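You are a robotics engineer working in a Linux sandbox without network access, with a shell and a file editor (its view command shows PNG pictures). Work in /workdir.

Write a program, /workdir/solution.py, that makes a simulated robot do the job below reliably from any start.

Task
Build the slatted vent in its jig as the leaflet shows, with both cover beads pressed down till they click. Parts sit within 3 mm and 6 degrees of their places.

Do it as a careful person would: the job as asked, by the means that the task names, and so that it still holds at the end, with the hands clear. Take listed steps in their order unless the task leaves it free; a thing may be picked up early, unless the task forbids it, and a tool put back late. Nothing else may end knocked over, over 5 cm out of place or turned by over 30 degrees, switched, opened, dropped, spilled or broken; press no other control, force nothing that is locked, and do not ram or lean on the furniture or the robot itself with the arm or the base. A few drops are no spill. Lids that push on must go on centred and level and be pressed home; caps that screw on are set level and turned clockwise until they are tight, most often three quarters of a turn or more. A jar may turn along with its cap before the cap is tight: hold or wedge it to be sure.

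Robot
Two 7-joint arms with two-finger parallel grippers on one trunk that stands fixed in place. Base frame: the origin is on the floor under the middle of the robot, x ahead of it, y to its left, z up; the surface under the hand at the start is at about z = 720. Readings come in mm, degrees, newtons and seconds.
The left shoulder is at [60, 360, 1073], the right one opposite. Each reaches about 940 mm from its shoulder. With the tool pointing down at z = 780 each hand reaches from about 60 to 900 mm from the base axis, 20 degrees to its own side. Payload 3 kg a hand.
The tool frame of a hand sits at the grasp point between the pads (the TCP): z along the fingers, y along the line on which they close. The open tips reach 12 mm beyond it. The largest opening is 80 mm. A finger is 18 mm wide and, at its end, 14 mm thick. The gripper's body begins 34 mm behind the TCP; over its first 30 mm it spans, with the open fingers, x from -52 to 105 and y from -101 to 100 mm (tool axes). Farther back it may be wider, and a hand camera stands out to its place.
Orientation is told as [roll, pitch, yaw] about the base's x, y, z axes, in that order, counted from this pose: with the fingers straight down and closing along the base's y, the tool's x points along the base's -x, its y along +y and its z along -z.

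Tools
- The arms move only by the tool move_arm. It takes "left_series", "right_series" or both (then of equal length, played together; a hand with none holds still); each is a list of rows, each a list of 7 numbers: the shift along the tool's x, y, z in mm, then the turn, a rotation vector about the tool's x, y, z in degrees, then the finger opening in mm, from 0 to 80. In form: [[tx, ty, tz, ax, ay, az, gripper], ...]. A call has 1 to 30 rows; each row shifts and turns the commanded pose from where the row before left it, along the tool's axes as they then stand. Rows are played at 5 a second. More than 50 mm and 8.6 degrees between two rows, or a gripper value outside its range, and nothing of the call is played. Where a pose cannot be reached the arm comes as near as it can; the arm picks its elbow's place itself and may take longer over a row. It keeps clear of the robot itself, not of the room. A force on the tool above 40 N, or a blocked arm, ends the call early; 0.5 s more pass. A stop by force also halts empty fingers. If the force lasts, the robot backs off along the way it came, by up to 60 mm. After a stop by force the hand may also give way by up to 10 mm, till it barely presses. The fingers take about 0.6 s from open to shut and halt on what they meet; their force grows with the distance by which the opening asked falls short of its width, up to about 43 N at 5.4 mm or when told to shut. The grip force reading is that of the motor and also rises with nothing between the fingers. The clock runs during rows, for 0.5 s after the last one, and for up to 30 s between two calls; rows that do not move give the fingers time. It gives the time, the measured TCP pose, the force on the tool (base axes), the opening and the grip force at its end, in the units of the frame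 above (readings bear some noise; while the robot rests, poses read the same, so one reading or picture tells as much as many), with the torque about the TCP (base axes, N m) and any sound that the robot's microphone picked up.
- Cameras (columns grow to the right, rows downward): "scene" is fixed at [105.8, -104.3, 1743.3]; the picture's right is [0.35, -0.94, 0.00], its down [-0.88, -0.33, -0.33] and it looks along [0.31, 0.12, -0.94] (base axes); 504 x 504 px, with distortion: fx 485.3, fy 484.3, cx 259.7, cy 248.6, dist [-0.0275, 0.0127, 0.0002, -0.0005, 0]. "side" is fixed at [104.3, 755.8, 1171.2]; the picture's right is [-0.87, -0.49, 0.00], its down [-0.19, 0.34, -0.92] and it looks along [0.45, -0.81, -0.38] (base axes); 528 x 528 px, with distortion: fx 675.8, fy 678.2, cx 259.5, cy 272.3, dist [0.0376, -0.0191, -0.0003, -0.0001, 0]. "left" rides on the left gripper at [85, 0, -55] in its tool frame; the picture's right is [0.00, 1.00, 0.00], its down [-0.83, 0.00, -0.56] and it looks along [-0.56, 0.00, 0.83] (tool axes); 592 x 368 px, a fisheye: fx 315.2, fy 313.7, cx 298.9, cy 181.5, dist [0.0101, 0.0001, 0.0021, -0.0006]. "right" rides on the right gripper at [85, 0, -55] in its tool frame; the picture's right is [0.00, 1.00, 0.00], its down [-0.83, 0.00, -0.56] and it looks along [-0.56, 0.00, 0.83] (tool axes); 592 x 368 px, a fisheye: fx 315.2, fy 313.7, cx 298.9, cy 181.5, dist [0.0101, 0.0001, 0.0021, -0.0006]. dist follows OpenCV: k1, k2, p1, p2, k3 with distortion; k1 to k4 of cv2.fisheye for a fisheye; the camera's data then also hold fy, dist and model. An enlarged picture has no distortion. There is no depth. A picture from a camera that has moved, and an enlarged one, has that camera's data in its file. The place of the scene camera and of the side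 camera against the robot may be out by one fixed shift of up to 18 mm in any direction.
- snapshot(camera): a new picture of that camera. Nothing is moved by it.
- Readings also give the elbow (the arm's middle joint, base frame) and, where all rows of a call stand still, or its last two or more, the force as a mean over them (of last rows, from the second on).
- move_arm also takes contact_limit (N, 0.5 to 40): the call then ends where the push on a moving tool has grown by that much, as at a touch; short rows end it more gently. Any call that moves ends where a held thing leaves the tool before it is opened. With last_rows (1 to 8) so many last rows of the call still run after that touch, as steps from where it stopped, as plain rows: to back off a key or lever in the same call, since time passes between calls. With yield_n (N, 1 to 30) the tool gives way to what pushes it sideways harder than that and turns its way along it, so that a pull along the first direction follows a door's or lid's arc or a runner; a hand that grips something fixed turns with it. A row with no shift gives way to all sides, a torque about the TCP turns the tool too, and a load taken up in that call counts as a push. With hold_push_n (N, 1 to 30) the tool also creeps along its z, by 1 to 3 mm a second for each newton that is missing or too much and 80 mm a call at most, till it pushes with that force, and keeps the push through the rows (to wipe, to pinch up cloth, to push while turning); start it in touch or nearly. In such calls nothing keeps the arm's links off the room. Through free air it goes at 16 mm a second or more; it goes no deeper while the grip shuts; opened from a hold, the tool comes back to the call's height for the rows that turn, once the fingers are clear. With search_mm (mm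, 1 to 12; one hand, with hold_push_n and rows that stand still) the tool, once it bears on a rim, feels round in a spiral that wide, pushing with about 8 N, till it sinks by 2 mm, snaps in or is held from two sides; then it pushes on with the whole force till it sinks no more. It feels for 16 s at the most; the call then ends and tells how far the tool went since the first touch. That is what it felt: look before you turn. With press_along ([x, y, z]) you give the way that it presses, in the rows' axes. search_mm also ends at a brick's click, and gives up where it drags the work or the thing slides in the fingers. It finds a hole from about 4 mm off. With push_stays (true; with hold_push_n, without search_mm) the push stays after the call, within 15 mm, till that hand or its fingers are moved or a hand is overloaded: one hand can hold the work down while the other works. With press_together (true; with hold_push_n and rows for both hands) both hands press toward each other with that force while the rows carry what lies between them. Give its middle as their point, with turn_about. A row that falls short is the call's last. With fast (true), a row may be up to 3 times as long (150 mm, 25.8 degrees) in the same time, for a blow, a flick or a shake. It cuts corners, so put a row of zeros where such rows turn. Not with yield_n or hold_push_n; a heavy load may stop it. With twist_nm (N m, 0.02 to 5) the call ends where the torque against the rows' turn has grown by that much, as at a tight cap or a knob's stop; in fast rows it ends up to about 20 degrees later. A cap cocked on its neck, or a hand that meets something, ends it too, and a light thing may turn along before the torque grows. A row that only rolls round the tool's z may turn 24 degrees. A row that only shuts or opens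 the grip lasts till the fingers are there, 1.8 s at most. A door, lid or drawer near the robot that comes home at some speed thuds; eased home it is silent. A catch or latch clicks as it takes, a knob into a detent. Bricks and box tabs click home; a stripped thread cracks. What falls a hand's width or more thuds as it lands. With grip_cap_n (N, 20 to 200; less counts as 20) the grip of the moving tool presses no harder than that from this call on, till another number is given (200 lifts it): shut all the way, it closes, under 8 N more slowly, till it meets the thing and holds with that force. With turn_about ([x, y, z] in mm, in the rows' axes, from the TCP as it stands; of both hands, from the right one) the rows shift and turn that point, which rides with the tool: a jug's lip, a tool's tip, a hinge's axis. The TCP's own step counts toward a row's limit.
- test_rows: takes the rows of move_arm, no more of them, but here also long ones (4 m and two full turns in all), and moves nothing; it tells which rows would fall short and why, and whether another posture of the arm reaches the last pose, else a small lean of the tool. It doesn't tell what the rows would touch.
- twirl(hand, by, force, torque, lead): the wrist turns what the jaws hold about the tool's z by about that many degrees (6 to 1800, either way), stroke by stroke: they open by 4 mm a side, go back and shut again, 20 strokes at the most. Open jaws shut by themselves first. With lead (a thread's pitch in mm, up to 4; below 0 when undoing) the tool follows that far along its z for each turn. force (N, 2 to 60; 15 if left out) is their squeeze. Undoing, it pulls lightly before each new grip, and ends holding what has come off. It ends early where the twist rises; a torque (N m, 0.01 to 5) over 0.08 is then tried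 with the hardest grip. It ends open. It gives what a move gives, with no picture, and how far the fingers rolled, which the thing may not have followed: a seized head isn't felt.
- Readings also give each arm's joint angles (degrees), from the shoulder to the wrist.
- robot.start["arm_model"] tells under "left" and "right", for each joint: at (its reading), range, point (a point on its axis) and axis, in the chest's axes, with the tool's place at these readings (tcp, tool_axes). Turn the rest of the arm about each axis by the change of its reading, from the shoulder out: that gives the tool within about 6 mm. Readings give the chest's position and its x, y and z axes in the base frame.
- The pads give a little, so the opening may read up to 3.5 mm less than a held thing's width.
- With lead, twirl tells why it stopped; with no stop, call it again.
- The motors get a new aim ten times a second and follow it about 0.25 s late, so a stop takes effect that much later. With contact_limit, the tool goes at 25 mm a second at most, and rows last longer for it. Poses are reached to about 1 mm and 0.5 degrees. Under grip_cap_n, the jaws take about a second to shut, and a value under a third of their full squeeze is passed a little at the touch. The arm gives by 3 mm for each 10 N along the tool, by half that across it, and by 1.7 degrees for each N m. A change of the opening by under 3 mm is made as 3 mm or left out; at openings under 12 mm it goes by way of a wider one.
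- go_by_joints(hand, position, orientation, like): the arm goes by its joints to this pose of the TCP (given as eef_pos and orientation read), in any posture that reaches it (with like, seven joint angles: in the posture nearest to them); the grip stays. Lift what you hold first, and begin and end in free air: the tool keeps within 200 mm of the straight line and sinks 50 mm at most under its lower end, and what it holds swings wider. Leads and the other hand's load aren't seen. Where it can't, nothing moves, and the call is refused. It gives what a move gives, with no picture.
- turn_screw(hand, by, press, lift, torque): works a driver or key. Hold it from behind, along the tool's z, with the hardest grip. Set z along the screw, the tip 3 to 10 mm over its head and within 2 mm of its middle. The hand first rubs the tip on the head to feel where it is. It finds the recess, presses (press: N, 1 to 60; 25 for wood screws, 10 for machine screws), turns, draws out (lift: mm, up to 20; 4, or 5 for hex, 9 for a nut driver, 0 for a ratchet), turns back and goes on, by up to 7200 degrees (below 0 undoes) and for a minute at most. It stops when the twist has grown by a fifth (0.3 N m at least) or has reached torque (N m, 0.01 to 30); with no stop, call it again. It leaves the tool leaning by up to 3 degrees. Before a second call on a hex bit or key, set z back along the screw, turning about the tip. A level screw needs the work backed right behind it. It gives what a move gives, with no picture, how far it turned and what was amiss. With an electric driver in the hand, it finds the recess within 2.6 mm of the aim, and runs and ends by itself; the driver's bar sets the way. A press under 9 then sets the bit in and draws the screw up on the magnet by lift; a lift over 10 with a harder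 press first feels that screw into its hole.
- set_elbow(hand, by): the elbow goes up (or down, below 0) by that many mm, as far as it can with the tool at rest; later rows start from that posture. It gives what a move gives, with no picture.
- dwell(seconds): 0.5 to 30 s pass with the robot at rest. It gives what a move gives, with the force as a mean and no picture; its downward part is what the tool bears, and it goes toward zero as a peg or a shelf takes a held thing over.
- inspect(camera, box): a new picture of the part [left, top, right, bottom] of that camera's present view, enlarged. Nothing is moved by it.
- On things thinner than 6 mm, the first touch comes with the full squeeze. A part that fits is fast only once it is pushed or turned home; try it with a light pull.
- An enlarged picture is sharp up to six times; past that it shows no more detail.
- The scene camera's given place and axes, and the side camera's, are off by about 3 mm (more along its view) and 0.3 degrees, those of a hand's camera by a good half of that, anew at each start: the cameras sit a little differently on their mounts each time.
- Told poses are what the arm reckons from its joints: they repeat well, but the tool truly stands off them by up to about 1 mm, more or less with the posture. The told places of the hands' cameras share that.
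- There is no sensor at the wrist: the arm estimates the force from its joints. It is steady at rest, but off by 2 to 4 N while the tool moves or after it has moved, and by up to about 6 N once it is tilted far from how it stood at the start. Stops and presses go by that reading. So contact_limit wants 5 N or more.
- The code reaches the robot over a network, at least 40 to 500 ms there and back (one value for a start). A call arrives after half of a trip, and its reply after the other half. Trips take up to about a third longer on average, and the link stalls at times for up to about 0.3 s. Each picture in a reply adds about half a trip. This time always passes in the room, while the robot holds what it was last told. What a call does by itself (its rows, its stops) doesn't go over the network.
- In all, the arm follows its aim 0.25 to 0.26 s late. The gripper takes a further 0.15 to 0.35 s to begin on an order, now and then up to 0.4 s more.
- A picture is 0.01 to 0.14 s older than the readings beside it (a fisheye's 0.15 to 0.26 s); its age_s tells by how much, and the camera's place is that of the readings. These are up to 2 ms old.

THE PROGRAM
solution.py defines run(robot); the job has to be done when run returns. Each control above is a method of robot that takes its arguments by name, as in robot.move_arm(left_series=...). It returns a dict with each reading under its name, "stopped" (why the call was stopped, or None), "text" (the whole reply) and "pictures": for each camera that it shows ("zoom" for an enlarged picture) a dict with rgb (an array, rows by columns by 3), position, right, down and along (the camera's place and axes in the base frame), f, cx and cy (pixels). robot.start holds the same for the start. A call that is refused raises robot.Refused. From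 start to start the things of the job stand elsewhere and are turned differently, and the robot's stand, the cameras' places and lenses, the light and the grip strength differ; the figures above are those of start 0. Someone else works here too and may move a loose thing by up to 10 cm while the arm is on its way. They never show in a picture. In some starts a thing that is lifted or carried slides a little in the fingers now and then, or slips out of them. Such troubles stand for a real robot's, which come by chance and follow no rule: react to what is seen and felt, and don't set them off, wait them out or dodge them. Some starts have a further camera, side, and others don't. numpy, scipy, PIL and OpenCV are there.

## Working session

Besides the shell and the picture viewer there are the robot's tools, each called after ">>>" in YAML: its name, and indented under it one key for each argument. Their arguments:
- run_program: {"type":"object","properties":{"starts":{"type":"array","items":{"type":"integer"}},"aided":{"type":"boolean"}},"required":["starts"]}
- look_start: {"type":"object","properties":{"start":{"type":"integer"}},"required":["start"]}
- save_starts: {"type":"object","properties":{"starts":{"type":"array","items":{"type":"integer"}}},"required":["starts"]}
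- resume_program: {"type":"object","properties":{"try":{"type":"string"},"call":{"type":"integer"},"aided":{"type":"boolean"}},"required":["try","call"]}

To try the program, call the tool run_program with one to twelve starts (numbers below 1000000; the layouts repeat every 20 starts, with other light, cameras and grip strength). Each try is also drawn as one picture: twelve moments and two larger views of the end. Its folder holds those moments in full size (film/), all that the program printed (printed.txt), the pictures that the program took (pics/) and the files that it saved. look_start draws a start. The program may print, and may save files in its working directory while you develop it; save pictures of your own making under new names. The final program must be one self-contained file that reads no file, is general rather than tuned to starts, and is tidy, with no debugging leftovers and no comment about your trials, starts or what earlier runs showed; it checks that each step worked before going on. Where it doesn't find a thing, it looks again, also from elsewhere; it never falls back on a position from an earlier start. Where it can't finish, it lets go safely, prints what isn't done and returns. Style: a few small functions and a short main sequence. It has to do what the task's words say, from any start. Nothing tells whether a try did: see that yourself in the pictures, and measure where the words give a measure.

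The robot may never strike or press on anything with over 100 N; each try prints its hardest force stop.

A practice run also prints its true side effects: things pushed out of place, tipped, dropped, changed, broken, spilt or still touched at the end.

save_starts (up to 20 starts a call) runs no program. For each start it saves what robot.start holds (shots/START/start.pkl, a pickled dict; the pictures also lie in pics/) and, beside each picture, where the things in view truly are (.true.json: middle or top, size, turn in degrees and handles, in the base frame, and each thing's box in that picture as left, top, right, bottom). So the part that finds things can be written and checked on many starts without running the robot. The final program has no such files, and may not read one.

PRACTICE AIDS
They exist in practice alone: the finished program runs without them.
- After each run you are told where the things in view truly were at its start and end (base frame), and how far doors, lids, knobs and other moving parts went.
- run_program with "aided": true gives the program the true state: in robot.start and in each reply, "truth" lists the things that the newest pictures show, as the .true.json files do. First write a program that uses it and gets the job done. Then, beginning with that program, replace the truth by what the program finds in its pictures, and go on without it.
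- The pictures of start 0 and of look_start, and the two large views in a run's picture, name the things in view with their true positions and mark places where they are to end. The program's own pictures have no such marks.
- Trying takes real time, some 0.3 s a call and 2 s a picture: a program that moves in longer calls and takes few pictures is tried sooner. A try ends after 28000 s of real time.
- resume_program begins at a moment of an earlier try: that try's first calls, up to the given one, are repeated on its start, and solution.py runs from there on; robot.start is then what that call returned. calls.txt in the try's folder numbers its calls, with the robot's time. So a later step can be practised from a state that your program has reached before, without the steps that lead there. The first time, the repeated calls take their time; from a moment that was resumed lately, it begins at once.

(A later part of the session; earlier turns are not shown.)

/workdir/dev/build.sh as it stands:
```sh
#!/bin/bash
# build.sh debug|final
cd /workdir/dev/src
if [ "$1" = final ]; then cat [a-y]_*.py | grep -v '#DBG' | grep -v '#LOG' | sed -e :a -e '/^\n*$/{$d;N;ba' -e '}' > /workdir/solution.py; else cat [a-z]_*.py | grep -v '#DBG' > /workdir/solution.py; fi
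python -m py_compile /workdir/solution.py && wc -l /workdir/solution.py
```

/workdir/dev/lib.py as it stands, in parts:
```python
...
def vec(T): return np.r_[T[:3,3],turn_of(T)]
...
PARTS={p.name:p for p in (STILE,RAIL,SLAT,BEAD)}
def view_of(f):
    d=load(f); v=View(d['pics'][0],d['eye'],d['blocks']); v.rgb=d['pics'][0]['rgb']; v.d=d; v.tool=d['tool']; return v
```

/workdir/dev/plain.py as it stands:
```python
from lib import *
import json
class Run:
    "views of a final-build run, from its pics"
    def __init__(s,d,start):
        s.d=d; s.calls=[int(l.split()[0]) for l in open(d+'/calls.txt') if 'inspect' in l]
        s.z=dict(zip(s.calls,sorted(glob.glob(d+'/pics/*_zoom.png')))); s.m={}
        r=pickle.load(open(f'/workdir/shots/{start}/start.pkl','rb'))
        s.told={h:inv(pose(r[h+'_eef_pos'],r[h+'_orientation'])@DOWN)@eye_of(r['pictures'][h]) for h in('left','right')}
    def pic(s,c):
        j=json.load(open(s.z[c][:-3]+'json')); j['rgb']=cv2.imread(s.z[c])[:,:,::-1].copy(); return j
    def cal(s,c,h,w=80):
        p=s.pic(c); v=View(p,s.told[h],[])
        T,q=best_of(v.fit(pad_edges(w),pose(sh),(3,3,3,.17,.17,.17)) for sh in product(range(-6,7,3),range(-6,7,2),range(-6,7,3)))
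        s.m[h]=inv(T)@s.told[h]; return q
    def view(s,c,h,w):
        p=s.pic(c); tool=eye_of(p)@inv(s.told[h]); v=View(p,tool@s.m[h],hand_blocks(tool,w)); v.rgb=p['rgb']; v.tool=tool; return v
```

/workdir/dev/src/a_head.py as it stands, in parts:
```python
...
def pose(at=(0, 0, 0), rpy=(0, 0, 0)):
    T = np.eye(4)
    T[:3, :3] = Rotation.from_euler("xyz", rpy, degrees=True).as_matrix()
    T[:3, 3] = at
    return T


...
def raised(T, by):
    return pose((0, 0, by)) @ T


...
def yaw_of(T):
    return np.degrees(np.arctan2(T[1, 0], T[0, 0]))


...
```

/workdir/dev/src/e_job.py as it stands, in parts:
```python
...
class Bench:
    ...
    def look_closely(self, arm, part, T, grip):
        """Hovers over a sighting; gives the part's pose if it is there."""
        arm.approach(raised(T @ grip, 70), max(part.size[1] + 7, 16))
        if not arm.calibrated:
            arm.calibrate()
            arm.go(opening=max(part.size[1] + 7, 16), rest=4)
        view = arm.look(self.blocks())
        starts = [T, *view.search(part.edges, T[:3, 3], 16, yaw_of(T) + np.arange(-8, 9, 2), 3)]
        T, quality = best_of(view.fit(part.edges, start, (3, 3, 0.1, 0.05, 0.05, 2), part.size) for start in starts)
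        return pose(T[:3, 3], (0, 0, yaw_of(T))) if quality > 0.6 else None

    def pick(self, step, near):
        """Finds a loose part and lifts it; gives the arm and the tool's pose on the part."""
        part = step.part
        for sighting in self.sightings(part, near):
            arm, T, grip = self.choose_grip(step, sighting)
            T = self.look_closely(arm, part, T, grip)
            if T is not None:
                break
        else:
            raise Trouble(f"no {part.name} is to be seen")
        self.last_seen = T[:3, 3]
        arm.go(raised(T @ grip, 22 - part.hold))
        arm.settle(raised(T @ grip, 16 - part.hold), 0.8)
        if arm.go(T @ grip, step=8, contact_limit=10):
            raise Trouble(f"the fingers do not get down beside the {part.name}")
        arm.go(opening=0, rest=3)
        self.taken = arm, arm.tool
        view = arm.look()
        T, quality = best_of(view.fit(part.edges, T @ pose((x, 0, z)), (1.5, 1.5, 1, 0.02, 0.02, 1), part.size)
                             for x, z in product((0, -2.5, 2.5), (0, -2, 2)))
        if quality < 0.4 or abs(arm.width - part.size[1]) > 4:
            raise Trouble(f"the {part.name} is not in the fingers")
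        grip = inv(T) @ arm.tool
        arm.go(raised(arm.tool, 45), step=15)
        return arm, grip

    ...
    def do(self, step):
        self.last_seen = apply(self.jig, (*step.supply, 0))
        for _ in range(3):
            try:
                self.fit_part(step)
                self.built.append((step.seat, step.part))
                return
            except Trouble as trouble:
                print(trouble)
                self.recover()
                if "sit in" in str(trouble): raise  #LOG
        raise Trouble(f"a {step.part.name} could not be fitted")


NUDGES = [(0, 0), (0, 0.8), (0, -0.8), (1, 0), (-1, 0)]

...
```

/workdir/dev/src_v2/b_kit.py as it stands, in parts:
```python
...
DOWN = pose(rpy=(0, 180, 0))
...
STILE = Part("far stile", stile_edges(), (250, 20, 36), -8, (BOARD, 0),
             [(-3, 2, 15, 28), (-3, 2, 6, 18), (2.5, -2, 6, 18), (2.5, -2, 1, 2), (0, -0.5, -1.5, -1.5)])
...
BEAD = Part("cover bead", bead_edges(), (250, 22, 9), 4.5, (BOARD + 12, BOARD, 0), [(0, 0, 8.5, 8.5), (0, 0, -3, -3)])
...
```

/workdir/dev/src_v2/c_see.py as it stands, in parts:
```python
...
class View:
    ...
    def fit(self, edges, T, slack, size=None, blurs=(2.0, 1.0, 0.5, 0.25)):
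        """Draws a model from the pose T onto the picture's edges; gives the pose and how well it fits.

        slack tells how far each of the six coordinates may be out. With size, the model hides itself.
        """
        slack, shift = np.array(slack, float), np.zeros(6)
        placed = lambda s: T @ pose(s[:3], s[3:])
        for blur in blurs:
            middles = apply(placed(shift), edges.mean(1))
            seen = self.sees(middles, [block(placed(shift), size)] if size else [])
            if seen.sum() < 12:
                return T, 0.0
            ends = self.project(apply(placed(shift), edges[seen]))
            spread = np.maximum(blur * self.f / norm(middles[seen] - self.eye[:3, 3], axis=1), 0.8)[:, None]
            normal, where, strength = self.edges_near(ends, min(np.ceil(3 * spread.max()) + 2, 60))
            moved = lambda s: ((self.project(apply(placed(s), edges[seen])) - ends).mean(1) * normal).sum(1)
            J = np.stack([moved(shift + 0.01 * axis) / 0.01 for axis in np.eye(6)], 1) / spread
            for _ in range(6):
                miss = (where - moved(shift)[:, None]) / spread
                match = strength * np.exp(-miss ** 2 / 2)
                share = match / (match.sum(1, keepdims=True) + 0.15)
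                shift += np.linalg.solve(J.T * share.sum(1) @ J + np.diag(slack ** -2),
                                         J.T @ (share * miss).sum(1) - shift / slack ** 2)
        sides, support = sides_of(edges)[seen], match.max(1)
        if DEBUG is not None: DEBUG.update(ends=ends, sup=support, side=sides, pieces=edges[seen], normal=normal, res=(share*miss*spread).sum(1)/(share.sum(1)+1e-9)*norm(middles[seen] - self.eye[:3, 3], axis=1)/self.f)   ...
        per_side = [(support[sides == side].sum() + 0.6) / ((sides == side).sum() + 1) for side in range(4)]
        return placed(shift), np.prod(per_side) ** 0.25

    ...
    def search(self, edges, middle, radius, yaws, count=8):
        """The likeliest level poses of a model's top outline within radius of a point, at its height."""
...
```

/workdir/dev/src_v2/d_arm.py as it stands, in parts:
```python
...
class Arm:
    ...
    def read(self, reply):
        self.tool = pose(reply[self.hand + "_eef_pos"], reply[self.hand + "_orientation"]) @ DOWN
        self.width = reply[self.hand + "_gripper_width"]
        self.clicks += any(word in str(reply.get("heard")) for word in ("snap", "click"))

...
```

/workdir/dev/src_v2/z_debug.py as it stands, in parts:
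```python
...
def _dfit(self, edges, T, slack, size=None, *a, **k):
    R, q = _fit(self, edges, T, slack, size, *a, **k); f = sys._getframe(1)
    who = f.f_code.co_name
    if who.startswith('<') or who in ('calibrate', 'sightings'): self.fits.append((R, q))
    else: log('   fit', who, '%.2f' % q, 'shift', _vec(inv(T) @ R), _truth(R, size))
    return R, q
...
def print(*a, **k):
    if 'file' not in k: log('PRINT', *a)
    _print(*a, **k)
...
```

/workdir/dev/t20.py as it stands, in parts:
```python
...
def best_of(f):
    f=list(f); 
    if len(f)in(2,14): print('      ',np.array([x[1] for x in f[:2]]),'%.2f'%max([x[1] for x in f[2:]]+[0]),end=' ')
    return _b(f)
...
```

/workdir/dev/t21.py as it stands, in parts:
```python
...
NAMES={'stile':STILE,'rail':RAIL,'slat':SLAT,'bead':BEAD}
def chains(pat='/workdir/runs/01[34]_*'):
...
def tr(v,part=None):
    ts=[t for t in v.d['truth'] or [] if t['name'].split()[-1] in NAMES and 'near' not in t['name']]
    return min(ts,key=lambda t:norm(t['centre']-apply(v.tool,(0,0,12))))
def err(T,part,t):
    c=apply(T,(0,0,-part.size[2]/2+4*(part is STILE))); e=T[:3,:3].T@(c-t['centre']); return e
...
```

```bash
cd /workdir/dev; cat > t24.py <<'E'
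from plain import *
R=Run('/workdir/runs/015_start118',118); R.cal(49,'right')
for cp in (288,341,395):
    v=R.view(cp,'right',21.5); T0=v.tool@inv(pose((0,0,4.5))@DOWN); T0=pose(T0[:3,3],(0,0,yaw_of(T0)))
    for sl in (.02,.3):
        out=[]
        for x,z in product((0,-2.5,2.5),(0,-2,2)):
            T,q=v.fit(BEAD.edges,T0@pose((x,0,z)),(1.5,1.5,1,.02,sl,1),BEAD.size); out.append((q,vec(inv(T0)@T)))
        print(cp,sl,[(float(round(o[0],2)),o[1][[0,2,4]].round(1).tolist()) for o in sorted(out,key=lambda o:-o[0])[:7:2]])
E
python t24.py
cat > t25.py <<'E'
from t21 import *
from multiprocessing import Pool
def one(ch):
    v=view_of(ch[0]); t=tr(v); part=NAMES[t['name'].split()[-1]]
    T0=v.tool@inv(pose((0,0,part.hold))@DOWN); T0=pose(T0[:3,3],(0,0,yaw_of(T0)))
    out=[]
    for sl in (.02,.15,.3):
        T,q=best_of(v.fit(part.edges,T0@pose((x,0,z),(0,0,w)),(1.5,1.5,1,.02,sl,1),part.size) for x,z,w in product((0,-2.5,2.5),(0,-2,2),(0,180) if part is STILE else (0,)))
        e=err(T,part,t)*np.sign(T[:3,0]@T0[:3,0]); out.append([q,e[0],abs(e[2]),abs(vec(inv(T0)@T)[4]) if part is not STILE else 0])
    return part.name,ch[0],out
r=Pool(2).map(one,list(chains()))
for n in PARTS:
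    a=np.array([o for m,f,o in r if m==n and abs(o[0][1])<20]); print(n,len(a)); print(' mean',a.mean(0).round(2).tolist()); print(' std x',a[:,:,1].std(0),'max',np.abs(a[:,:,1]).max(0),'minq',a[:,:,0].min(0))
E
export OMP_NUM_THREADS=1 OPENBLAS_NUM_THREADS=1; python t25.py
```

```text
288 0.02 [(0.88, [-3.1, -1.4, -0.0]), (0.86, [-3.0, -1.5, -0.0]), (0.59, [3.3, -1.7, -0.0]), (0.5, [1.4, -1.5, -0.0])]
288 0.3 [(0.9, [-3.0, -1.6, -0.2]), (0.89, [-2.9, -1.6, -0.2]), (0.66, [-2.1, -1.7, -0.0]), (0.56, [1.5, -1.4, -0.3])]
341 0.02 [(0.87, [-1.3, -1.5, -0.0]), (0.86, [-1.3, -1.5, -0.0]), (0.85, [-1.2, -1.5, -0.0]), (0.7, [-0.4, -1.8, 0.0])]
341 0.3 [(0.9, [-1.3, -1.6, -0.2]), (0.89, [-1.2, -1.7, -0.2]), (0.89, [-1.2, -1.7, -0.2]), (0.58, [4.5, -1.6, -0.2])]
395 0.02 [(0.86, [0.2, -0.1, -0.0]), (0.86, [0.2, -0.1, -0.0]), (0.85, [0.3, -0.1, -0.0]), (0.85, [0.3, -0.1, -0.0])]
395 0.3 [(0.88, [0.3, -0.2, -0.1]), (0.87, [0.3, -0.1, -0.1]), (0.87, [0.3, -0.2, -0.1]), (0.87, [0.4, -0.2, -0.2])]
far stile 16
 mean [[0.81, 0.68, 0.9, 0.0], [0.82, 0.69, 0.89, 0.0], [0.82, 0.69, 0.89, 0.0]]
 std x [0.48 0.49 0.5 ] max [1.43 1.59 1.62] minq [0.78 0.78 0.78]
rail 30
 mean [[0.84, 0.31, 0.83, 0.01], [0.89, 0.51, 0.57, 0.22], [0.9, 0.59, 0.47, 0.32]]
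 std x [0.31 0.35 0.37] max [1.01 1.25 1.36] minq [0.73 0.79 0.8 ]
slat 88
 mean [[0.85, 0.47, 2.39, 0.0], [0.86, 0.47, 2.38, 0.08], [0.88, 0.49, 2.44, 0.2]]
 std x [0.66 0.94 1.05] max [3.2  4.22 4.18] minq [0.54 0.55 0.55]
cover bead 25
 mean [[0.84, 0.52, 0.32, 0.0], [0.85, 0.56, 0.26, 0.1], [0.85, 0.59, 0.23, 0.14]]
 std x [0.24 0.28 0.29] max [1.08 1.19 1.23] minq [0.78 0.79 0.79]
```

```bash
cd /workdir/dev; cat > t26.py <<'E'
from t21 import *
from multiprocessing import Pool
def one(ch):
    d,n=ch[0].rsplit('/',1); f=glob.glob(f'{d}/v{int(n[1:4])-1:03d}_look_closely.pkl')
    if not f: return None
    v=view_of(f[0]); t=tr(view_of(ch[0])); part=NAMES[t['name'].split()[-1]]
    T0=raised(v.tool@inv(pose((0,0,part.hold))@DOWN),-70); jz=v.d['jig'][2,3]
    z=t['centre'][2]+part.size[2]/2-4*(part is STILE); lev=min([jz-53+r+part.size[2] for r in part.rests],key=lambda l:abs(l-z))
    T0=pose((*T0[:2,3],lev),(0,0,yaw_of(T0))); out=[]
    if part is STILE and abs((yaw_of(T0)-t['yaw']+180)%360-180)<90: T0=T0@pose(rpy=(0,0,180))
    for sl in (.1,.7,2):
        starts=[T0,*v.search(part.edges,T0[:3,3],16,yaw_of(T0)+np.arange(-8,9,2),3)]
        T,q=best_of(v.fit(part.edges,s,(3,3,sl,.05,.05,2),part.size) for s in starts)
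        e=err(T,part,t)*np.sign(T[:3,0]@-v.tool[:3,0]); out.append([q,e[0],abs(e[1]),T[2,3]-z])
    return part.name,ch[0],out,jz
r=[x for x in Pool(2).map(one,list(chains())) if x]
print(sorted({(f[14:25],round(float(j),1)) for _,f,_,j in r}))
for n in PARTS:
    a=np.array([o for m,f,o,j in r if m==n and abs(o[0][1])<6 and abs(o[0][3])<4]); print(n,len(a)); print(' mean',a.mean(0).round(2).tolist()); print(' std x',a[:,:,1].std(0),'max',np.abs(a[:,:,1]).max(0),'std z',a[:,:,3].std(0),'max',np.abs(a[:,:,3]).max(0),'minq',a[:,:,0].min(0))
E
export OMP_NUM_THREADS=1 OPENBLAS_NUM_THREADS=1; python t26.py
```

```text
[('013_start0/', 773.7), ('013_start10', 773.0), ('013_start12', 773.4), ('013_start13', 773.0), ('013_start14', 773.2), ('013_start15', 772.9), ('013_start19', 773.7), ('013_start2/', 773.6), ('014_start0/', 773.4), ('014_start1/', 772.9), ('014_start11', 773.7), ('014_start14', 773.2), ('014_start16', 773.2), ('014_start18', 773.6), ('014_start4/', 773.4), ('014_start7/', 774.0)]
far stile 16
 mean [[0.87, 0.59, 0.57, 0.43], [0.88, 0.49, 0.57, 0.6], [0.88, 0.49, 0.57, 0.61]]
 std x [0.52 0.46 0.46] max [1.86 1.59 1.58] std z [0.32 0.37 0.37] max [1.07 1.28 1.31] minq [0.82 0.83 0.83]
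rail 30
 mean [[0.83, 0.29, 0.49, 0.18], [0.9, 0.18, 0.49, 0.74], [0.9, 0.17, 0.49, 0.79]]
 std x [0.35 0.35 0.35] max [1.01 0.93 0.92] std z [0.32 0.35 0.37] max [0.8  1.5  1.61] minq [0.67 0.83 0.83]
slat 88
 mean [[0.87, 0.57, 0.34, -0.11], [0.91, 0.61, 0.34, -0.3], [0.9, 0.54, 0.34, -0.25]]
 std x [0.45 0.46 0.58] max [2.52 2.46 2.45] std z [0.34 0.33 0.5 ] max [0.62 1.03 1.91] minq [0.72 0.74 0.73]
cover bead 25
 mean [[0.84, 0.47, 0.39, -0.08], [0.85, 0.49, 0.39, -0.13], [0.85, 0.5, 0.39, -0.13]]
 std x [0.4  0.36 0.36] max [1.62 1.62 1.62] std z [0.41 0.42 0.43] max [1.36 1.18 1.23] minq [0.76 0.79 0.79]
```

```bash
cd /workdir/dev; grep -c "guarded press" ../runs/013_*/log.txt; grep -h "snap" ../runs/013_*/log.txt | cut -c1-200 | head -14; python - <<'E'
p='src/e_job.py'; s=open(p).read()
s=s.replace("(3, 3, 0.1, 0.05, 0.05, 2), part.size) for start in starts)","(3, 3, 0.7, 0.05, 0.05, 2), part.size) for start in starts)")
s=s.replace("(1.5, 1.5, 1, 0.02, 0.02, 1), part.size)\n                             for x, z in product((0, -2.5, 2.5), (0, -2, 2)))","(1.5, 1.5, 1, 0.02, 0.08, 1), part.size)\n                             for x, z in product((0, -2, 2, -4, 4), (0, -2, 2)))")
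s=s.replace("NUDGES = [(0, 0), (0, 0.8), (0, -0.8), (1, 0), (-1, 0)]","NUDGES = [(0, 0), (0, 0.8), (0, -0.8), (1.2, 0), (-1.2, 0), (2.4, 0), (-2.4, 0)]")
s=s.replace("for _ in range(3):\n            try:","for _ in range(6):\n            try:")
open(p,'w').write(s)
p='src/z_debug.py'; s=open(p).read()
s=s.replace("if who.startswith('<') or who in ('calibrate', 'sightings'):","if who.startswith('<') or who in ('calibrate', 'sightings', 'sight_grip'):")
open(p,'w').write(s)
E
./build.sh debug
```

```text
../runs/013_start0/log.txt:4
../runs/013_start10/log.txt:4
../runs/013_start12/log.txt:4
../runs/013_start13/log.txt:4
../runs/013_start14/log.txt:0
../runs/013_start15/log.txt:0
../runs/013_start19/log.txt:4
../runs/013_start2/log.txt:4
411.1    call 275 stop: stopped in row 16 (right hand): the force on the tool changed by as mu heard: snap [476.2, -17.9, 794.6] [0.2, -0.1, 3.4]
461.0    call 305 stop: stopped in row 15 (right hand): the force on the tool changed by as mu heard: snap [325.3, -18.9, 794.4] [-0.5, -0.5, 2.8]
367.5    call 283 stop: stopped in row 17 (right hand): the force on the tool changed by as mu heard: snap [626.0, 30.2, 794.4] [-2.5, -0.2, 0.6]
415.1    call 316 stop: stopped in row 17 (right hand): the force on the tool changed by as mu heard: snap [474.8, 30.3, 794.6] [-0.7, -2.3, 0.5]
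375.2    call 287 stop: stopped in row 16 (right hand): the force on the tool changed by as mu heard: snap [473.5, -71.0, 794.2] [0.2, -0.7, 1.4]
419.1    call 317 stop: stopped in row 14 (right hand): the force on the tool changed by as mu heard: snap [324.3, -70.9, 794.5] [0.5, 1.5, 0.8]
431.2    call 285 stop: stopped in row 16 (right hand): the force on the tool changed by as mu heard: snap [625.7, -70.1, 794.1] [1.0, -0.4, 1.5]
482.8    call 316 stop: stopped in row 17 (right hand): the force on the tool changed by as mu heard: snap [475.8, -70.2, 794.2] [-0.1, 0.6, 0.5]
435.2    call 299 stop: stopped in row 16 (left hand): the force on the tool changed by as muc heard: snap [627.0, 80.1, 794.8] [0.7, 0.9, 2.9]
490.0    call 334 stop: stopped in row 17 (right hand): the force on the tool changed by as mu heard: snap [477.3, 79.5, 794.4] [-0.1, 1.3, 1.1]
390.9    call 281 stop: stopped in row 17 (right hand): the force on the tool changed by as mu heard: snap [525.5, 30.3, 794.4] [-1.1, 0.1, 0.6]
440.8    call 315 stop: stopped in row 16 (right hand): the force on the tool changed by as mu heard: snap [375.1, 29.6, 794.4] [-0.6, 0.3, 0.2]
683 /workdir/solution.py
```

>>> run_program:
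  starts: [116,118,122,124,127,129,130,131,132,133]
  aided: true

```text
start 116: the program ran to its end; ended at 460 s after 318 calls; force stops 0; side effects: none; picture: runs/018_start116/film.png
truly, at the start (base frame, mm): far vent stile middle [610.0, -10.0, 759.0], turned -90.0 degrees; dovetailed rail middle [427.0, -200.0, 755.0], turned -90.0 degrees; dovetailed rail middle [593.0, -200.0, 755.0], turned -90.0 degrees; vent slat middle [395.0, 225.0, 754.0], turned 0.0 degrees; vent slat middle [437.0, 225.0, 754.0], turned 0.0 degrees; vent slat middle [479.0, 225.0, 754.0], turned 0.0 degrees; vent slat middle [521.0, 225.0, 754.0], turned 0.0 degrees; vent slat middle [563.0, 225.0, 754.0], turned 0.0 degrees; vent slat middle [605.0, 225.0, 754.0], turned 0.0 degrees; walnut cover bead middle [490.0, -268.0, 753.0], turned 0.0 degrees; walnut cover bead middle [490.0, -315.0, 753.0], turned 0.0 degrees; vent leaflet middle [821.0, -25.0, 853.0], turned -85.0 degrees; folded orange t-shirt middle [520.0, 561.0, 749.0], turned -89.0 degrees; folded orange t-shirt middle [526.0, 553.0, 729.0], turned -91.0 degrees; vent kit board middle [510.0, -10.0, 734.0], turned -90.0 degrees; buffing cloth middle [848.0, -414.0, 739.0], its own corners [[828.0, -262.0, 729.0], [837.0, -424.0, 721.0], [895.0, -523.0, 721.0], [774.0, -386.0, 721.0]], 27% lying open
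truly, at the end (base frame, mm): far vent stile middle [526.0, -10.0, 759.0], turned -90.0 degrees; dovetailed rail middle [451.0, -118.0, 755.0], turned -90.0 degrees; dovetailed rail middle [451.0, 98.0, 755.0], turned -90.0 degrees; vent slat middle [451.0, 35.0, 756.0], turned 90.0 degrees; vent slat middle [451.0, 5.0, 756.0], turned 90.0 degrees; vent slat middle [450.0, -85.0, 756.0], turned 90.0 degrees; vent slat middle [451.0, 65.0, 756.0], turned 90.0 degrees; vent slat middle [451.0, -55.0, 756.0], turned 90.0 degrees; vent slat middle [451.0, -25.0, 756.0], turned 90.0 degrees; walnut cover bead middle [376.0, -10.0, 778.0], turned 90.0 degrees; walnut cover bead middle [526.0, -10.0, 778.0], turned 90.0 degrees; folded orange t-shirt middle [520.0, 561.0, 749.0], turned -89.0 degrees; folded orange t-shirt middle [526.0, 553.0, 729.0], turned -91.0 degrees
The vent is built.
calls 318 pics 70 sim 460 real 657

start 118: the program ran to its end; ended at 619 s after 403 calls; force stops 0; side effects: none; picture: runs/018_start118/film.png
truly, at the start (base frame, mm): far vent stile middle [610.0, 140.0, 759.0], turned -90.0 degrees; dovetailed rail middle [427.0, -50.0, 755.0], turned -90.0 degrees; dovetailed rail middle [593.0, -50.0, 755.0], turned -90.0 degrees; vent slat middle [395.0, 375.0, 754.0], turned 0.0 degrees; vent slat middle [437.0, 375.0, 754.0], turned 0.0 degrees; vent slat middle [479.0, 375.0, 754.0], turned 0.0 degrees; vent slat middle [521.0, 375.0, 754.0], turned 0.0 degrees; vent slat middle [563.0, 375.0, 754.0], turned 0.0 degrees; vent slat middle [605.0, 375.0, 754.0], turned 0.0 degrees; walnut cover bead middle [490.0, -118.0, 753.0], turned 0.0 degrees; walnut cover bead middle [490.0, -165.0, 753.0],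 turned 0.0 degrees; near vent stile middle [375.0, 140.0, 759.0], turned -90.0 degrees; vent kit board middle [510.0, 140.0, 734.0], turned -90.0 degrees
truly, at the end (base frame, mm): far vent stile middle [526.0, 141.0, 759.0], turned -90.0 degrees; dovetailed rail middle [449.0, 33.0, 783.0], turned 90.0 degrees; dovetailed rail middle [592.0, -81.0, 746.0], turned 11.0 degrees; vent slat middle [395.0, 375.0, 754.0], turned 0.0 degrees; vent slat middle [437.0, 375.0, 754.0], turned 0.0 degrees; vent slat middle [479.0, 375.0, 754.0], turned 0.0 degrees; vent slat middle [521.0, 375.0, 754.0], turned 0.0 degrees; vent slat middle [563.0, 375.0, 754.0], turned 0.0 degrees; vent slat middle [605.0, 375.0, 754.0], turned 0.0 degrees; walnut cover bead middle [490.0, -118.0, 753.0], turned 0.0 degrees; walnut cover bead middle [490.0, -165.0, 753.0], turned 0.0 degrees; folded orange t-shirt middle [520.0, 711.0, 749.0], turned -89.0 degrees; folded orange t-shirt middle [526.0, 703.0, 729.0], turned -91.0 degrees
left arm stopped: stopped in row 3 (left hand): the held thing left the tool; the commanded pose is now the measured one
left arm stopped: stopped in row 27 (left hand): the held thing left the tool; the commanded pose is now the measured one
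right arm stopped: stopped in row 4 (right hand): the held thing left the tool; the commanded pose is now the measured one
no rail is to be seen
no rail is to be seen
no rail is to be seen
no rail is to be seen
Not done: a rail could not be fitted
calls 403 pics 81 sim 619 real 693

start 122: the program ran to its end; ended at 553 s after 342 calls; force stops 0; side effects: none; picture: runs/018_start122/film.png
truly, at the start (base frame, mm): far vent stile middle [665.0, 157.0, 759.0], turned 91.0 degrees; dovetailed rail middle [427.0, -100.0, 755.0], turned -90.0 degrees; dovetailed rail middle [593.0, -100.0, 755.0], turned -90.0 degrees; vent slat middle [395.0, 325.0, 754.0], turned 0.0 degrees; vent slat middle [437.0, 325.0, 754.0], turned 0.0 degrees; vent slat middle [479.0, 325.0, 754.0], turned 0.0 degrees; vent slat middle [521.0, 325.0, 754.0], turned 0.0 degrees; vent slat middle [563.0, 325.0, 754.0], turned 0.0 degrees; vent slat middle [605.0, 325.0, 754.0], turned 0.0 degrees; walnut cover bead middle [490.0, -168.0, 753.0], turned 0.0 degrees; walnut cover bead middle [490.0, -215.0, 753.0], turned 0.0 degrees; near vent stile middle [375.0, 90.0, 759.0], turned -90.0 degrees; vent kit board middle [510.0, 90.0, 734.0], turned -90.0 degrees; folded orange t-shirt middle [520.0, 661.0, 749.0], turned -89.0 degrees; folded orange t-shirt middle [526.0, 653.0, 729.0], turned -91.0 degrees; vent leaflet middle [819.0, 135.0, 853.0], turned -93.0 degrees
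truly, at the end (base frame, mm): far vent stile middle [526.0, 90.0, 759.0], turned -90.0 degrees; dovetailed rail middle [450.0, -18.0, 755.0], turned -90.0 degrees; dovetailed rail middle [451.0, 198.0, 755.0], turned 90.0 degrees; vent slat middle [451.0, 104.0, 756.0], turned 90.0 degrees; vent slat middle [450.0, 134.0, 756.0], turned 90.0 degrees; vent slat middle [450.0, 164.0, 756.0], turned 90.0 degrees; vent slat middle [450.0, 14.0, 756.0], turned 90.0 degrees; vent slat middle [451.0, 44.0, 756.0], turned 90.0 degrees; vent slat middle [451.0, 74.0, 756.0], turned 90.0 degrees; walnut cover bead middle [375.0, 90.0, 778.0], turned 90.0 degrees; walnut cover bead middle [526.0, 90.0, 778.0], turned 90.0 degrees; folded orange t-shirt middle [520.0, 661.0, 749.0], turned -89.0 degrees; folded orange t-shirt middle [526.0, 653.0, 729.0], turned -91.0 degrees
The vent is built.
calls 342 pics 73 sim 553 real 749

start 124: the program ran to its end; ended at 725 s after 536 calls; force stops 1, the hardest at 40 N; side effects: none; picture: runs/018_start124/film.png
truly, at the start (base frame, mm): far vent stile middle [610.0, 40.0, 759.0], turned -90.0 degrees; dovetailed rail middle [427.0, -150.0, 755.0], turned -90.0 degrees; dovetailed rail middle [593.0, -150.0, 755.0], turned -90.0 degrees; vent slat middle [395.0, 275.0, 754.0], turned 0.0 degrees; vent slat middle [437.0, 275.0, 754.0], turned 0.0 degrees; vent slat middle [479.0, 275.0, 754.0], turned 0.0 degrees; vent slat middle [521.0, 275.0, 754.0], turned 0.0 degrees; vent slat middle [563.0, 275.0, 754.0], turned 0.0 degrees; vent slat middle [605.0, 275.0, 754.0], turned 0.0 degrees; walnut cover bead middle [490.0, -218.0, 753.0], turned 0.0 degrees; walnut cover bead middle [490.0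, -265.0, 753.0], turned 0.0 degrees; vent leaflet middle [824.0, 46.0, 853.0], turned -94.0 degrees; folded orange t-shirt middle [520.0, 611.0, 749.0], turned -89.0 degrees; folded orange t-shirt middle [526.0, 603.0, 729.0], turned -91.0 degrees; vent kit board middle [510.0, 40.0, 734.0], turned -90.0 degrees; orange t-shirt middle [824.0, 619.0, 763.0], its own corners (two of the hem, then the upper outer ends) [[734.0, 595.0, 723.0], [830.0, 630.0, 722.0], [737.0, 509.0, 729.0], [757.0, 676.0, 721.0]], the middle of its top edge [927.0, 588.0, 722.0], 12% lying open
truly, at the end (base frame, mm): far vent stile middle [526.0, 40.0, 759.0], turned -90.0 degrees; dovetailed rail middle [451.0, -68.0, 755.0], turned -90.0 degrees; dovetailed rail middle [451.0, 148.0, 755.0], turned -90.0 degrees; vent slat middle [450.0, 85.0, 756.0], turned 90.0 degrees; vent slat middle [450.0, 115.0, 756.0], turned 90.0 degrees; vent slat middle [492.0, 255.0, 752.0], turned 23.0 degrees; vent slat middle [450.0, -35.0, 756.0], turned 90.0 degrees; vent slat middle [451.0, -5.0, 756.0], turned 90.0 degrees; vent slat middle [450.0, 25.0, 756.0], turned 90.0 degrees; walnut cover bead middle [490.0, -218.0, 753.0], turned 0.0 degrees; walnut cover bead middle [490.0, -265.0, 753.0], turned 0.0 degrees; folded orange t-shirt middle [520.0, 611.0, 749.0], turned -89.0 degrees; folded orange t-shirt middle [526.0, 603.0, 729.0], turned -91.0 degrees
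right arm stopped: stopped in row 4 (right hand): the held thing left the tool; the commanded pose is now the measured one
left arm stopped: stopped in row 5 (left hand): the held thing left the tool; the commanded pose is now the measured one
left arm stopped: stopped in row 5 (left hand): the force on the tool passed its limit at 40 N (the readings are from after the stop); the commanded pose is now the measured one
the fingers do not get down beside the slat
the fingers do not get down beside the slat
the fingers do not get down beside the slat
the fingers do not get down beside the slat
the fingers do not get down beside the slat
Not done: a slat could not be fitted
calls 536 pics 118 sim 725 real 872

start 127: the program ran to its end; ended at 484 s after 335 calls; force stops 0; side effects: none; picture: runs/018_start127/film.png
truly, at the start (base frame, mm): far vent stile middle [660.0, 40.0, 759.0], turned -90.0 degrees; dovetailed rail middle [477.0, -150.0, 755.0], turned -90.0 degrees; dovetailed rail middle [643.0, -150.0, 755.0], turned -90.0 degrees; vent slat middle [445.0, 275.0, 754.0], turned 0.0 degrees; vent slat middle [487.0, 275.0, 754.0], turned 0.0 degrees; vent slat middle [529.0, 275.0, 754.0], turned 0.0 degrees; vent slat middle [571.0, 275.0, 754.0], turned 0.0 degrees; vent slat middle [613.0, 275.0, 754.0], turned 0.0 degrees; vent slat middle [655.0, 275.0, 754.0], turned 0.0 degrees; walnut cover bead middle [540.0, -218.0, 753.0], turned 0.0 degrees; walnut cover bead middle [540.0, -265.0, 753.0], turned 0.0 degrees; vent kit board middle [560.0, 40.0, 734.0], turned -90.0 degrees; buffing cloth middle [898.0, -364.0, 739.0], its own corners [[878.0, -212.0, 729.0], [887.0, -374.0, 721.0], [945.0, -473.0, 721.0], [824.0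, -336.0, 721.0]], 27% lying open; near vent stile middle [425.0, 40.0, 759.0], turned -90.0 degrees; vent leaflet middle [869.0, 39.0, 853.0], turned -98.0 degrees; folded orange t-shirt middle [570.0, 611.0, 749.0], turned -89.0 degrees
truly, at the end (base frame, mm): far vent stile middle [576.0, 40.0, 759.0], turned -90.0 degrees; dovetailed rail middle [500.0, -68.0, 755.0], turned -90.0 degrees; dovetailed rail middle [500.0, 148.0, 755.0], turned -90.0 degrees; vent slat middle [500.0, 115.0, 756.0], turned 90.0 degrees; vent slat middle [499.0, 55.0, 756.0], turned 90.0 degrees; vent slat middle [500.0, -35.0, 756.0], turned 90.0 degrees; vent slat middle [500.0, 85.0, 756.0], turned 90.0 degrees; vent slat middle [499.0, -5.0, 756.0], turned 90.0 degrees; vent slat middle [499.0, 25.0, 756.0], turned 90.0 degrees; walnut cover bead middle [425.0, 40.0, 778.0], turned 90.0 degrees; walnut cover bead middle [576.0, 40.0, 778.0], turned 90.0 degrees; folded orange t-shirt middle [570.0, 611.0, 749.0], turned -89.0 degrees; folded orange t-shirt middle [576.0, 603.0, 729.0], turned -91.0 degrees
the fingers do not get down beside the rail
The vent is built.
calls 335 pics 72 sim 484 real 680

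start 129: the program ran to its end; ended at 420 s after 323 calls; force stops 0; side effects: none; picture: runs/018_start129/film.png
truly, at the start (base frame, mm): far vent stile middle [660.0, 90.0, 759.0], turned -90.0 degrees; dovetailed rail middle [550.0, -305.0, 738.0], turned -38.0 degrees; dovetailed rail middle [587.0, -119.0, 755.0], turned -91.0 degrees; vent slat middle [445.0, 325.0, 754.0], turned 0.0 degrees; vent slat middle [487.0, 325.0, 754.0], turned 0.0 degrees; vent slat middle [529.0, 325.0, 754.0], turned 0.0 degrees; vent slat middle [571.0, 325.0, 754.0], turned 0.0 degrees; vent slat middle [613.0, 325.0, 754.0], turned 0.0 degrees; vent slat middle [655.0, 325.0, 754.0], turned 0.0 degrees; walnut cover bead middle [540.0, -168.0, 753.0], turned 0.0 degrees; walnut cover bead middle [540.0, -215.0, 753.0], turned 0.0 degrees; vent kit board middle [560.0, 90.0, 734.0], turned -90.0 degrees; buffing cloth middle [898.0, -314.0, 739.0], its own corners [[878.0, -162.0, 729.0], [887.0, -324.0, 721.0], [946.0, -422.0, 721.0], [824.0, -286.0, 721.0]], 27% lying open; near vent stile middle [425.0, 90.0, 759.0], turned -90.0 degrees; folded orange t-shirt middle [570.0, 661.0, 749.0], turned -89.0 degrees
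truly, at the end (base frame, mm): far vent stile middle [576.0, 90.0, 759.0], turned -90.0 degrees; dovetailed rail middle [501.0, 199.0, 755.0], turned -90.0 degrees; dovetailed rail middle [501.0, -18.0, 755.0], turned -90.0 degrees; vent slat middle [500.0, 135.0, 756.0], turned 90.0 degrees; vent slat middle [500.0, 105.0, 756.0], turned 90.0 degrees; vent slat middle [501.0, 165.0, 756.0], turned 90.0 degrees; vent slat middle [500.0, 15.0, 756.0], turned 90.0 degrees; vent slat middle [501.0, 75.0, 756.0], turned 90.0 degrees; vent slat middle [500.0, 45.0, 756.0], turned 90.0 degrees; walnut cover bead middle [425.0, 90.0, 778.0], turned 90.0 degrees; walnut cover bead middle [576.0, 90.0, 778.0], turned 90.0 degrees; folded orange t-shirt middle [570.0, 661.0, 749.0], turned -89.0 degrees; folded orange t-shirt middle [576.0, 653.0, 729.0], turned -91.0 degrees
The vent is built.
calls 323 pics 70 sim 420 real 634

start 130: the program ran to its end; ended at 434 s after 333 calls; force stops 0; side effects: none; picture: runs/018_start130/film.png
truly, at the start (base frame, mm): far vent stile middle [710.0, 90.0, 759.0], turned -90.0 degrees; dovetailed rail middle [527.0, -100.0, 755.0], turned -90.0 degrees; dovetailed rail middle [663.0, -279.0, 738.0], turned -95.0 degrees; vent slat middle [495.0, 325.0, 754.0], turned 0.0 degrees; vent slat middle [537.0, 325.0, 754.0], turned 0.0 degrees; vent slat middle [579.0, 325.0, 754.0], turned 0.0 degrees; vent slat middle [621.0, 325.0, 754.0], turned 0.0 degrees; vent slat middle [663.0, 325.0, 754.0], turned 0.0 degrees; vent slat middle [705.0, 325.0, 754.0], turned 0.0 degrees; walnut cover bead middle [590.0, -168.0, 753.0], turned 0.0 degrees; walnut cover bead middle [590.0, -215.0, 753.0],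 turned 0.0 degrees; near vent stile middle [475.0, 90.0, 759.0], turned -90.0 degrees; folded orange t-shirt middle [620.0, 661.0, 749.0], turned -89.0 degrees; vent kit board middle [610.0, 90.0, 734.0], turned -90.0 degrees; folded orange t-shirt middle [626.0, 653.0, 729.0], turned -91.0 degrees
truly, at the end (base frame, mm): far vent stile middle [625.0, 90.0, 759.0], turned -90.0 degrees; dovetailed rail middle [550.0, -18.0, 755.0], turned -90.0 degrees; dovetailed rail middle [550.0, 199.0, 755.0], turned -90.0 degrees; vent slat middle [549.0, 135.0, 756.0], turned 90.0 degrees; vent slat middle [550.0, 45.0, 756.0], turned 90.0 degrees; vent slat middle [550.0, 15.0, 756.0], turned 90.0 degrees; vent slat middle [549.0, 165.0, 756.0], turned 90.0 degrees; vent slat middle [551.0, 75.0, 756.0], turned 90.0 degrees; vent slat middle [551.0, 105.0, 756.0], turned 90.0 degrees; walnut cover bead middle [474.0, 91.0, 778.0], turned 90.0 degrees; walnut cover bead middle [625.0, 90.0, 778.0], turned 90.0 degrees; folded orange t-shirt middle [620.0, 661.0, 749.0], turned -89.0 degrees; folded orange t-shirt middle [626.0, 653.0, 729.0], turned -91.0 degrees
left arm stopped: stopped in row 4 (left hand): the held thing left the tool; the commanded pose is now the measured one
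The vent is built.
calls 333 pics 73 sim 434 real 625

start 131: the program ran to its end; ended at 483 s after 322 calls; force stops 0; side effects: none; picture: runs/018_start131/film.png
truly, at the start (base frame, mm): far vent stile middle [660.0, 140.0, 759.0], turned -90.0 degrees; dovetailed rail middle [478.0, -27.0, 755.0], turned 98.0 degrees; dovetailed rail middle [483.0, -224.0, 738.0], turned -105.0 degrees; vent slat middle [445.0, 375.0, 754.0], turned 0.0 degrees; vent slat middle [487.0, 375.0, 754.0], turned 0.0 degrees; vent slat middle [529.0, 375.0, 754.0], turned 0.0 degrees; vent slat middle [571.0, 375.0, 754.0], turned 0.0 degrees; vent slat middle [613.0, 375.0, 754.0], turned 0.0 degrees; vent slat middle [655.0, 375.0, 754.0], turned 0.0 degrees; walnut cover bead middle [540.0, -118.0, 753.0], turned 0.0 degrees; walnut cover bead middle [540.0, -165.0, 753.0], turned 0.0 degrees; near vent stile middle [425.0, 140.0, 759.0], turned -90.0 degrees; vent kit board middle [560.0, 140.0, 734.0], turned -90.0 degrees; vent leaflet middle [865.0, 258.0, 853.0], turned -88.0 degrees
truly, at the end (base frame, mm): far vent stile middle [575.0, 140.0, 759.0], turned -90.0 degrees; dovetailed rail middle [500.0, 248.0, 755.0], turned -90.0 degrees; dovetailed rail middle [500.0, 32.0, 755.0], turned -90.0 degrees; vent slat middle [500.0, 125.0, 756.0], turned 90.0 degrees; vent slat middle [501.0, 215.0, 756.0], turned 90.0 degrees; vent slat middle [499.0, 95.0, 756.0], turned 90.0 degrees; vent slat middle [500.0, 65.0, 756.0], turned 90.0 degrees; vent slat middle [499.0, 155.0, 756.0], turned 90.0 degrees; vent slat middle [499.0, 185.0, 756.0], turned 90.0 degrees; walnut cover bead middle [424.0, 140.0, 778.0], turned 90.0 degrees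; walnut cover bead middle [575.0, 140.0, 778.0], turned 90.0 degrees; folded orange t-shirt middle [570.0, 711.0, 749.0], turned -89.0 degrees; folded orange t-shirt middle [576.0, 703.0, 729.0], turned -91.0 degrees
The vent is built.
calls 322 pics 70 sim 483 real 657

start 132: the program ran to its end; ended at 571 s after 325 calls; force stops 0; side effects: none; picture: runs/018_start132/film.png
truly, at the start (base frame, mm): far vent stile middle [560.0, -10.0, 759.0], turned -90.0 degrees; dovetailed rail middle [377.0, -200.0, 755.0], turned -90.0 degrees; dovetailed rail middle [561.0, -199.0, 755.0], turned 81.0 degrees; vent slat middle [345.0, 225.0, 754.0], turned 0.0 degrees; vent slat middle [387.0, 225.0, 754.0], turned 0.0 degrees; vent slat middle [429.0, 225.0, 754.0], turned 0.0 degrees; vent slat middle [471.0, 225.0, 754.0], turned 0.0 degrees; vent slat middle [513.0, 225.0, 754.0], turned 0.0 degrees; vent slat middle [555.0, 225.0, 754.0], turned 0.0 degrees; walnut cover bead middle [440.0, -268.0, 753.0], turned 0.0 degrees; walnut cover bead middle [440.0, -315.0, 753.0], turned 0.0 degrees; vent kit board middle [460.0, -10.0, 734.0], turned -90.0 degrees; near vent stile middle [325.0, -10.0, 759.0], turned -90.0 degrees; vent leaflet middle [775.0, 73.0, 853.0], turned -91.0 degrees
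truly, at the end (base frame, mm): far vent stile middle [476.0, -10.0, 759.0], turned -90.0 degrees; dovetailed rail middle [400.0, -118.0, 755.0], turned 90.0 degrees; dovetailed rail middle [400.0, 98.0, 755.0], turned 90.0 degrees; vent slat middle [401.0, -55.0, 756.0], turned -90.0 degrees; vent slat middle [400.0, -25.0, 756.0], turned 90.0 degrees; vent slat middle [399.0, -85.0, 756.0], turned 90.0 degrees; vent slat middle [399.0, 35.0, 756.0], turned 90.0 degrees; vent slat middle [400.0, 5.0, 756.0], turned 90.0 degrees; vent slat middle [400.0, 65.0, 756.0], turned 90.0 degrees; walnut cover bead middle [325.0, -9.0, 778.0], turned 90.0 degrees; walnut cover bead middle [476.0, -10.0, 778.0], turned 90.0 degrees; folded orange t-shirt middle [470.0, 561.0, 749.0], turned -89.0 degrees; folded orange t-shirt middle [476.0, 553.0, 729.0], turned -91.0 degrees; orange t-shirt middle [775.0, 569.0, 763.0], its own corners (two of the hem, then the upper outer ends) [[684.0, 545.0, 723.0], [780.0, 580.0, 722.0], [687.0, 459.0, 729.0], [707.0, 626.0, 721.0]], the middle of its top edge [878.0, 537.0, 722.0], 12% lying open
The vent is built.
calls 325 pics 70 sim 570 real 735

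start 133: the program ran to its end; ended at 506 s after 322 calls; force stops 0; side effects: none; picture: runs/018_start133/film.png
truly, at the start (base frame, mm): far vent stile middle [710.0, -10.0, 759.0], turned -90.0 degrees; dovetailed rail middle [527.0, -200.0, 755.0], turned -90.0 degrees; dovetailed rail middle [693.0, -200.0, 755.0], turned -90.0 degrees; vent slat middle [495.0, 225.0, 754.0], turned 0.0 degrees; vent slat middle [537.0, 225.0, 754.0], turned 0.0 degrees; vent slat middle [579.0, 225.0, 754.0], turned 0.0 degrees; vent slat middle [621.0, 225.0, 754.0], turned 0.0 degrees; vent slat middle [663.0, 225.0, 754.0], turned 0.0 degrees; vent slat middle [705.0, 225.0, 754.0], turned 0.0 degrees; walnut cover bead middle [590.0, -268.0, 753.0], turned 0.0 degrees; walnut cover bead middle [590.0, -315.0, 753.0], turned 0.0 degrees; vent kit board middle [610.0, -10.0, 734.0], turned -90.0 degrees; near vent stile middle [475.0, -10.0, 759.0], turned -90.0 degrees; folded orange t-shirt middle [620.0, 561.0, 749.0], turned -89.0 degrees; folded orange t-shirt middle [626.0, 553.0, 729.0], turned -91.0 degrees
truly, at the end (base frame, mm): far vent stile middle [626.0, -10.0, 759.0], turned -90.0 degrees; dovetailed rail middle [550.0, -118.0, 755.0], turned -90.0 degrees; dovetailed rail middle [550.0, 98.0, 755.0], turned -90.0 degrees; vent slat middle [551.0, 35.0, 756.0], turned 90.0 degrees; vent slat middle [550.0, 5.0, 756.0], turned 90.0 degrees; vent slat middle [550.0, 65.0, 756.0], turned 90.0 degrees; vent slat middle [551.0, -85.0, 756.0], turned 90.0 degrees; vent slat middle [550.0, -25.0, 756.0], turned 90.0 degrees; vent slat middle [550.0, -55.0, 756.0], turned 90.0 degrees; walnut cover bead middle [475.0, -10.0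, 778.0], turned 90.0 degrees; walnut cover bead middle [626.0, -10.0, 778.0], turned 90.0 degrees; folded orange t-shirt middle [620.0, 561.0, 749.0], turned -89.0 degrees; folded orange t-shirt middle [626.0, 553.0, 729.0], turned -91.0 degrees
The vent is built.
calls 322 pics 70 sim 506 real 697
```

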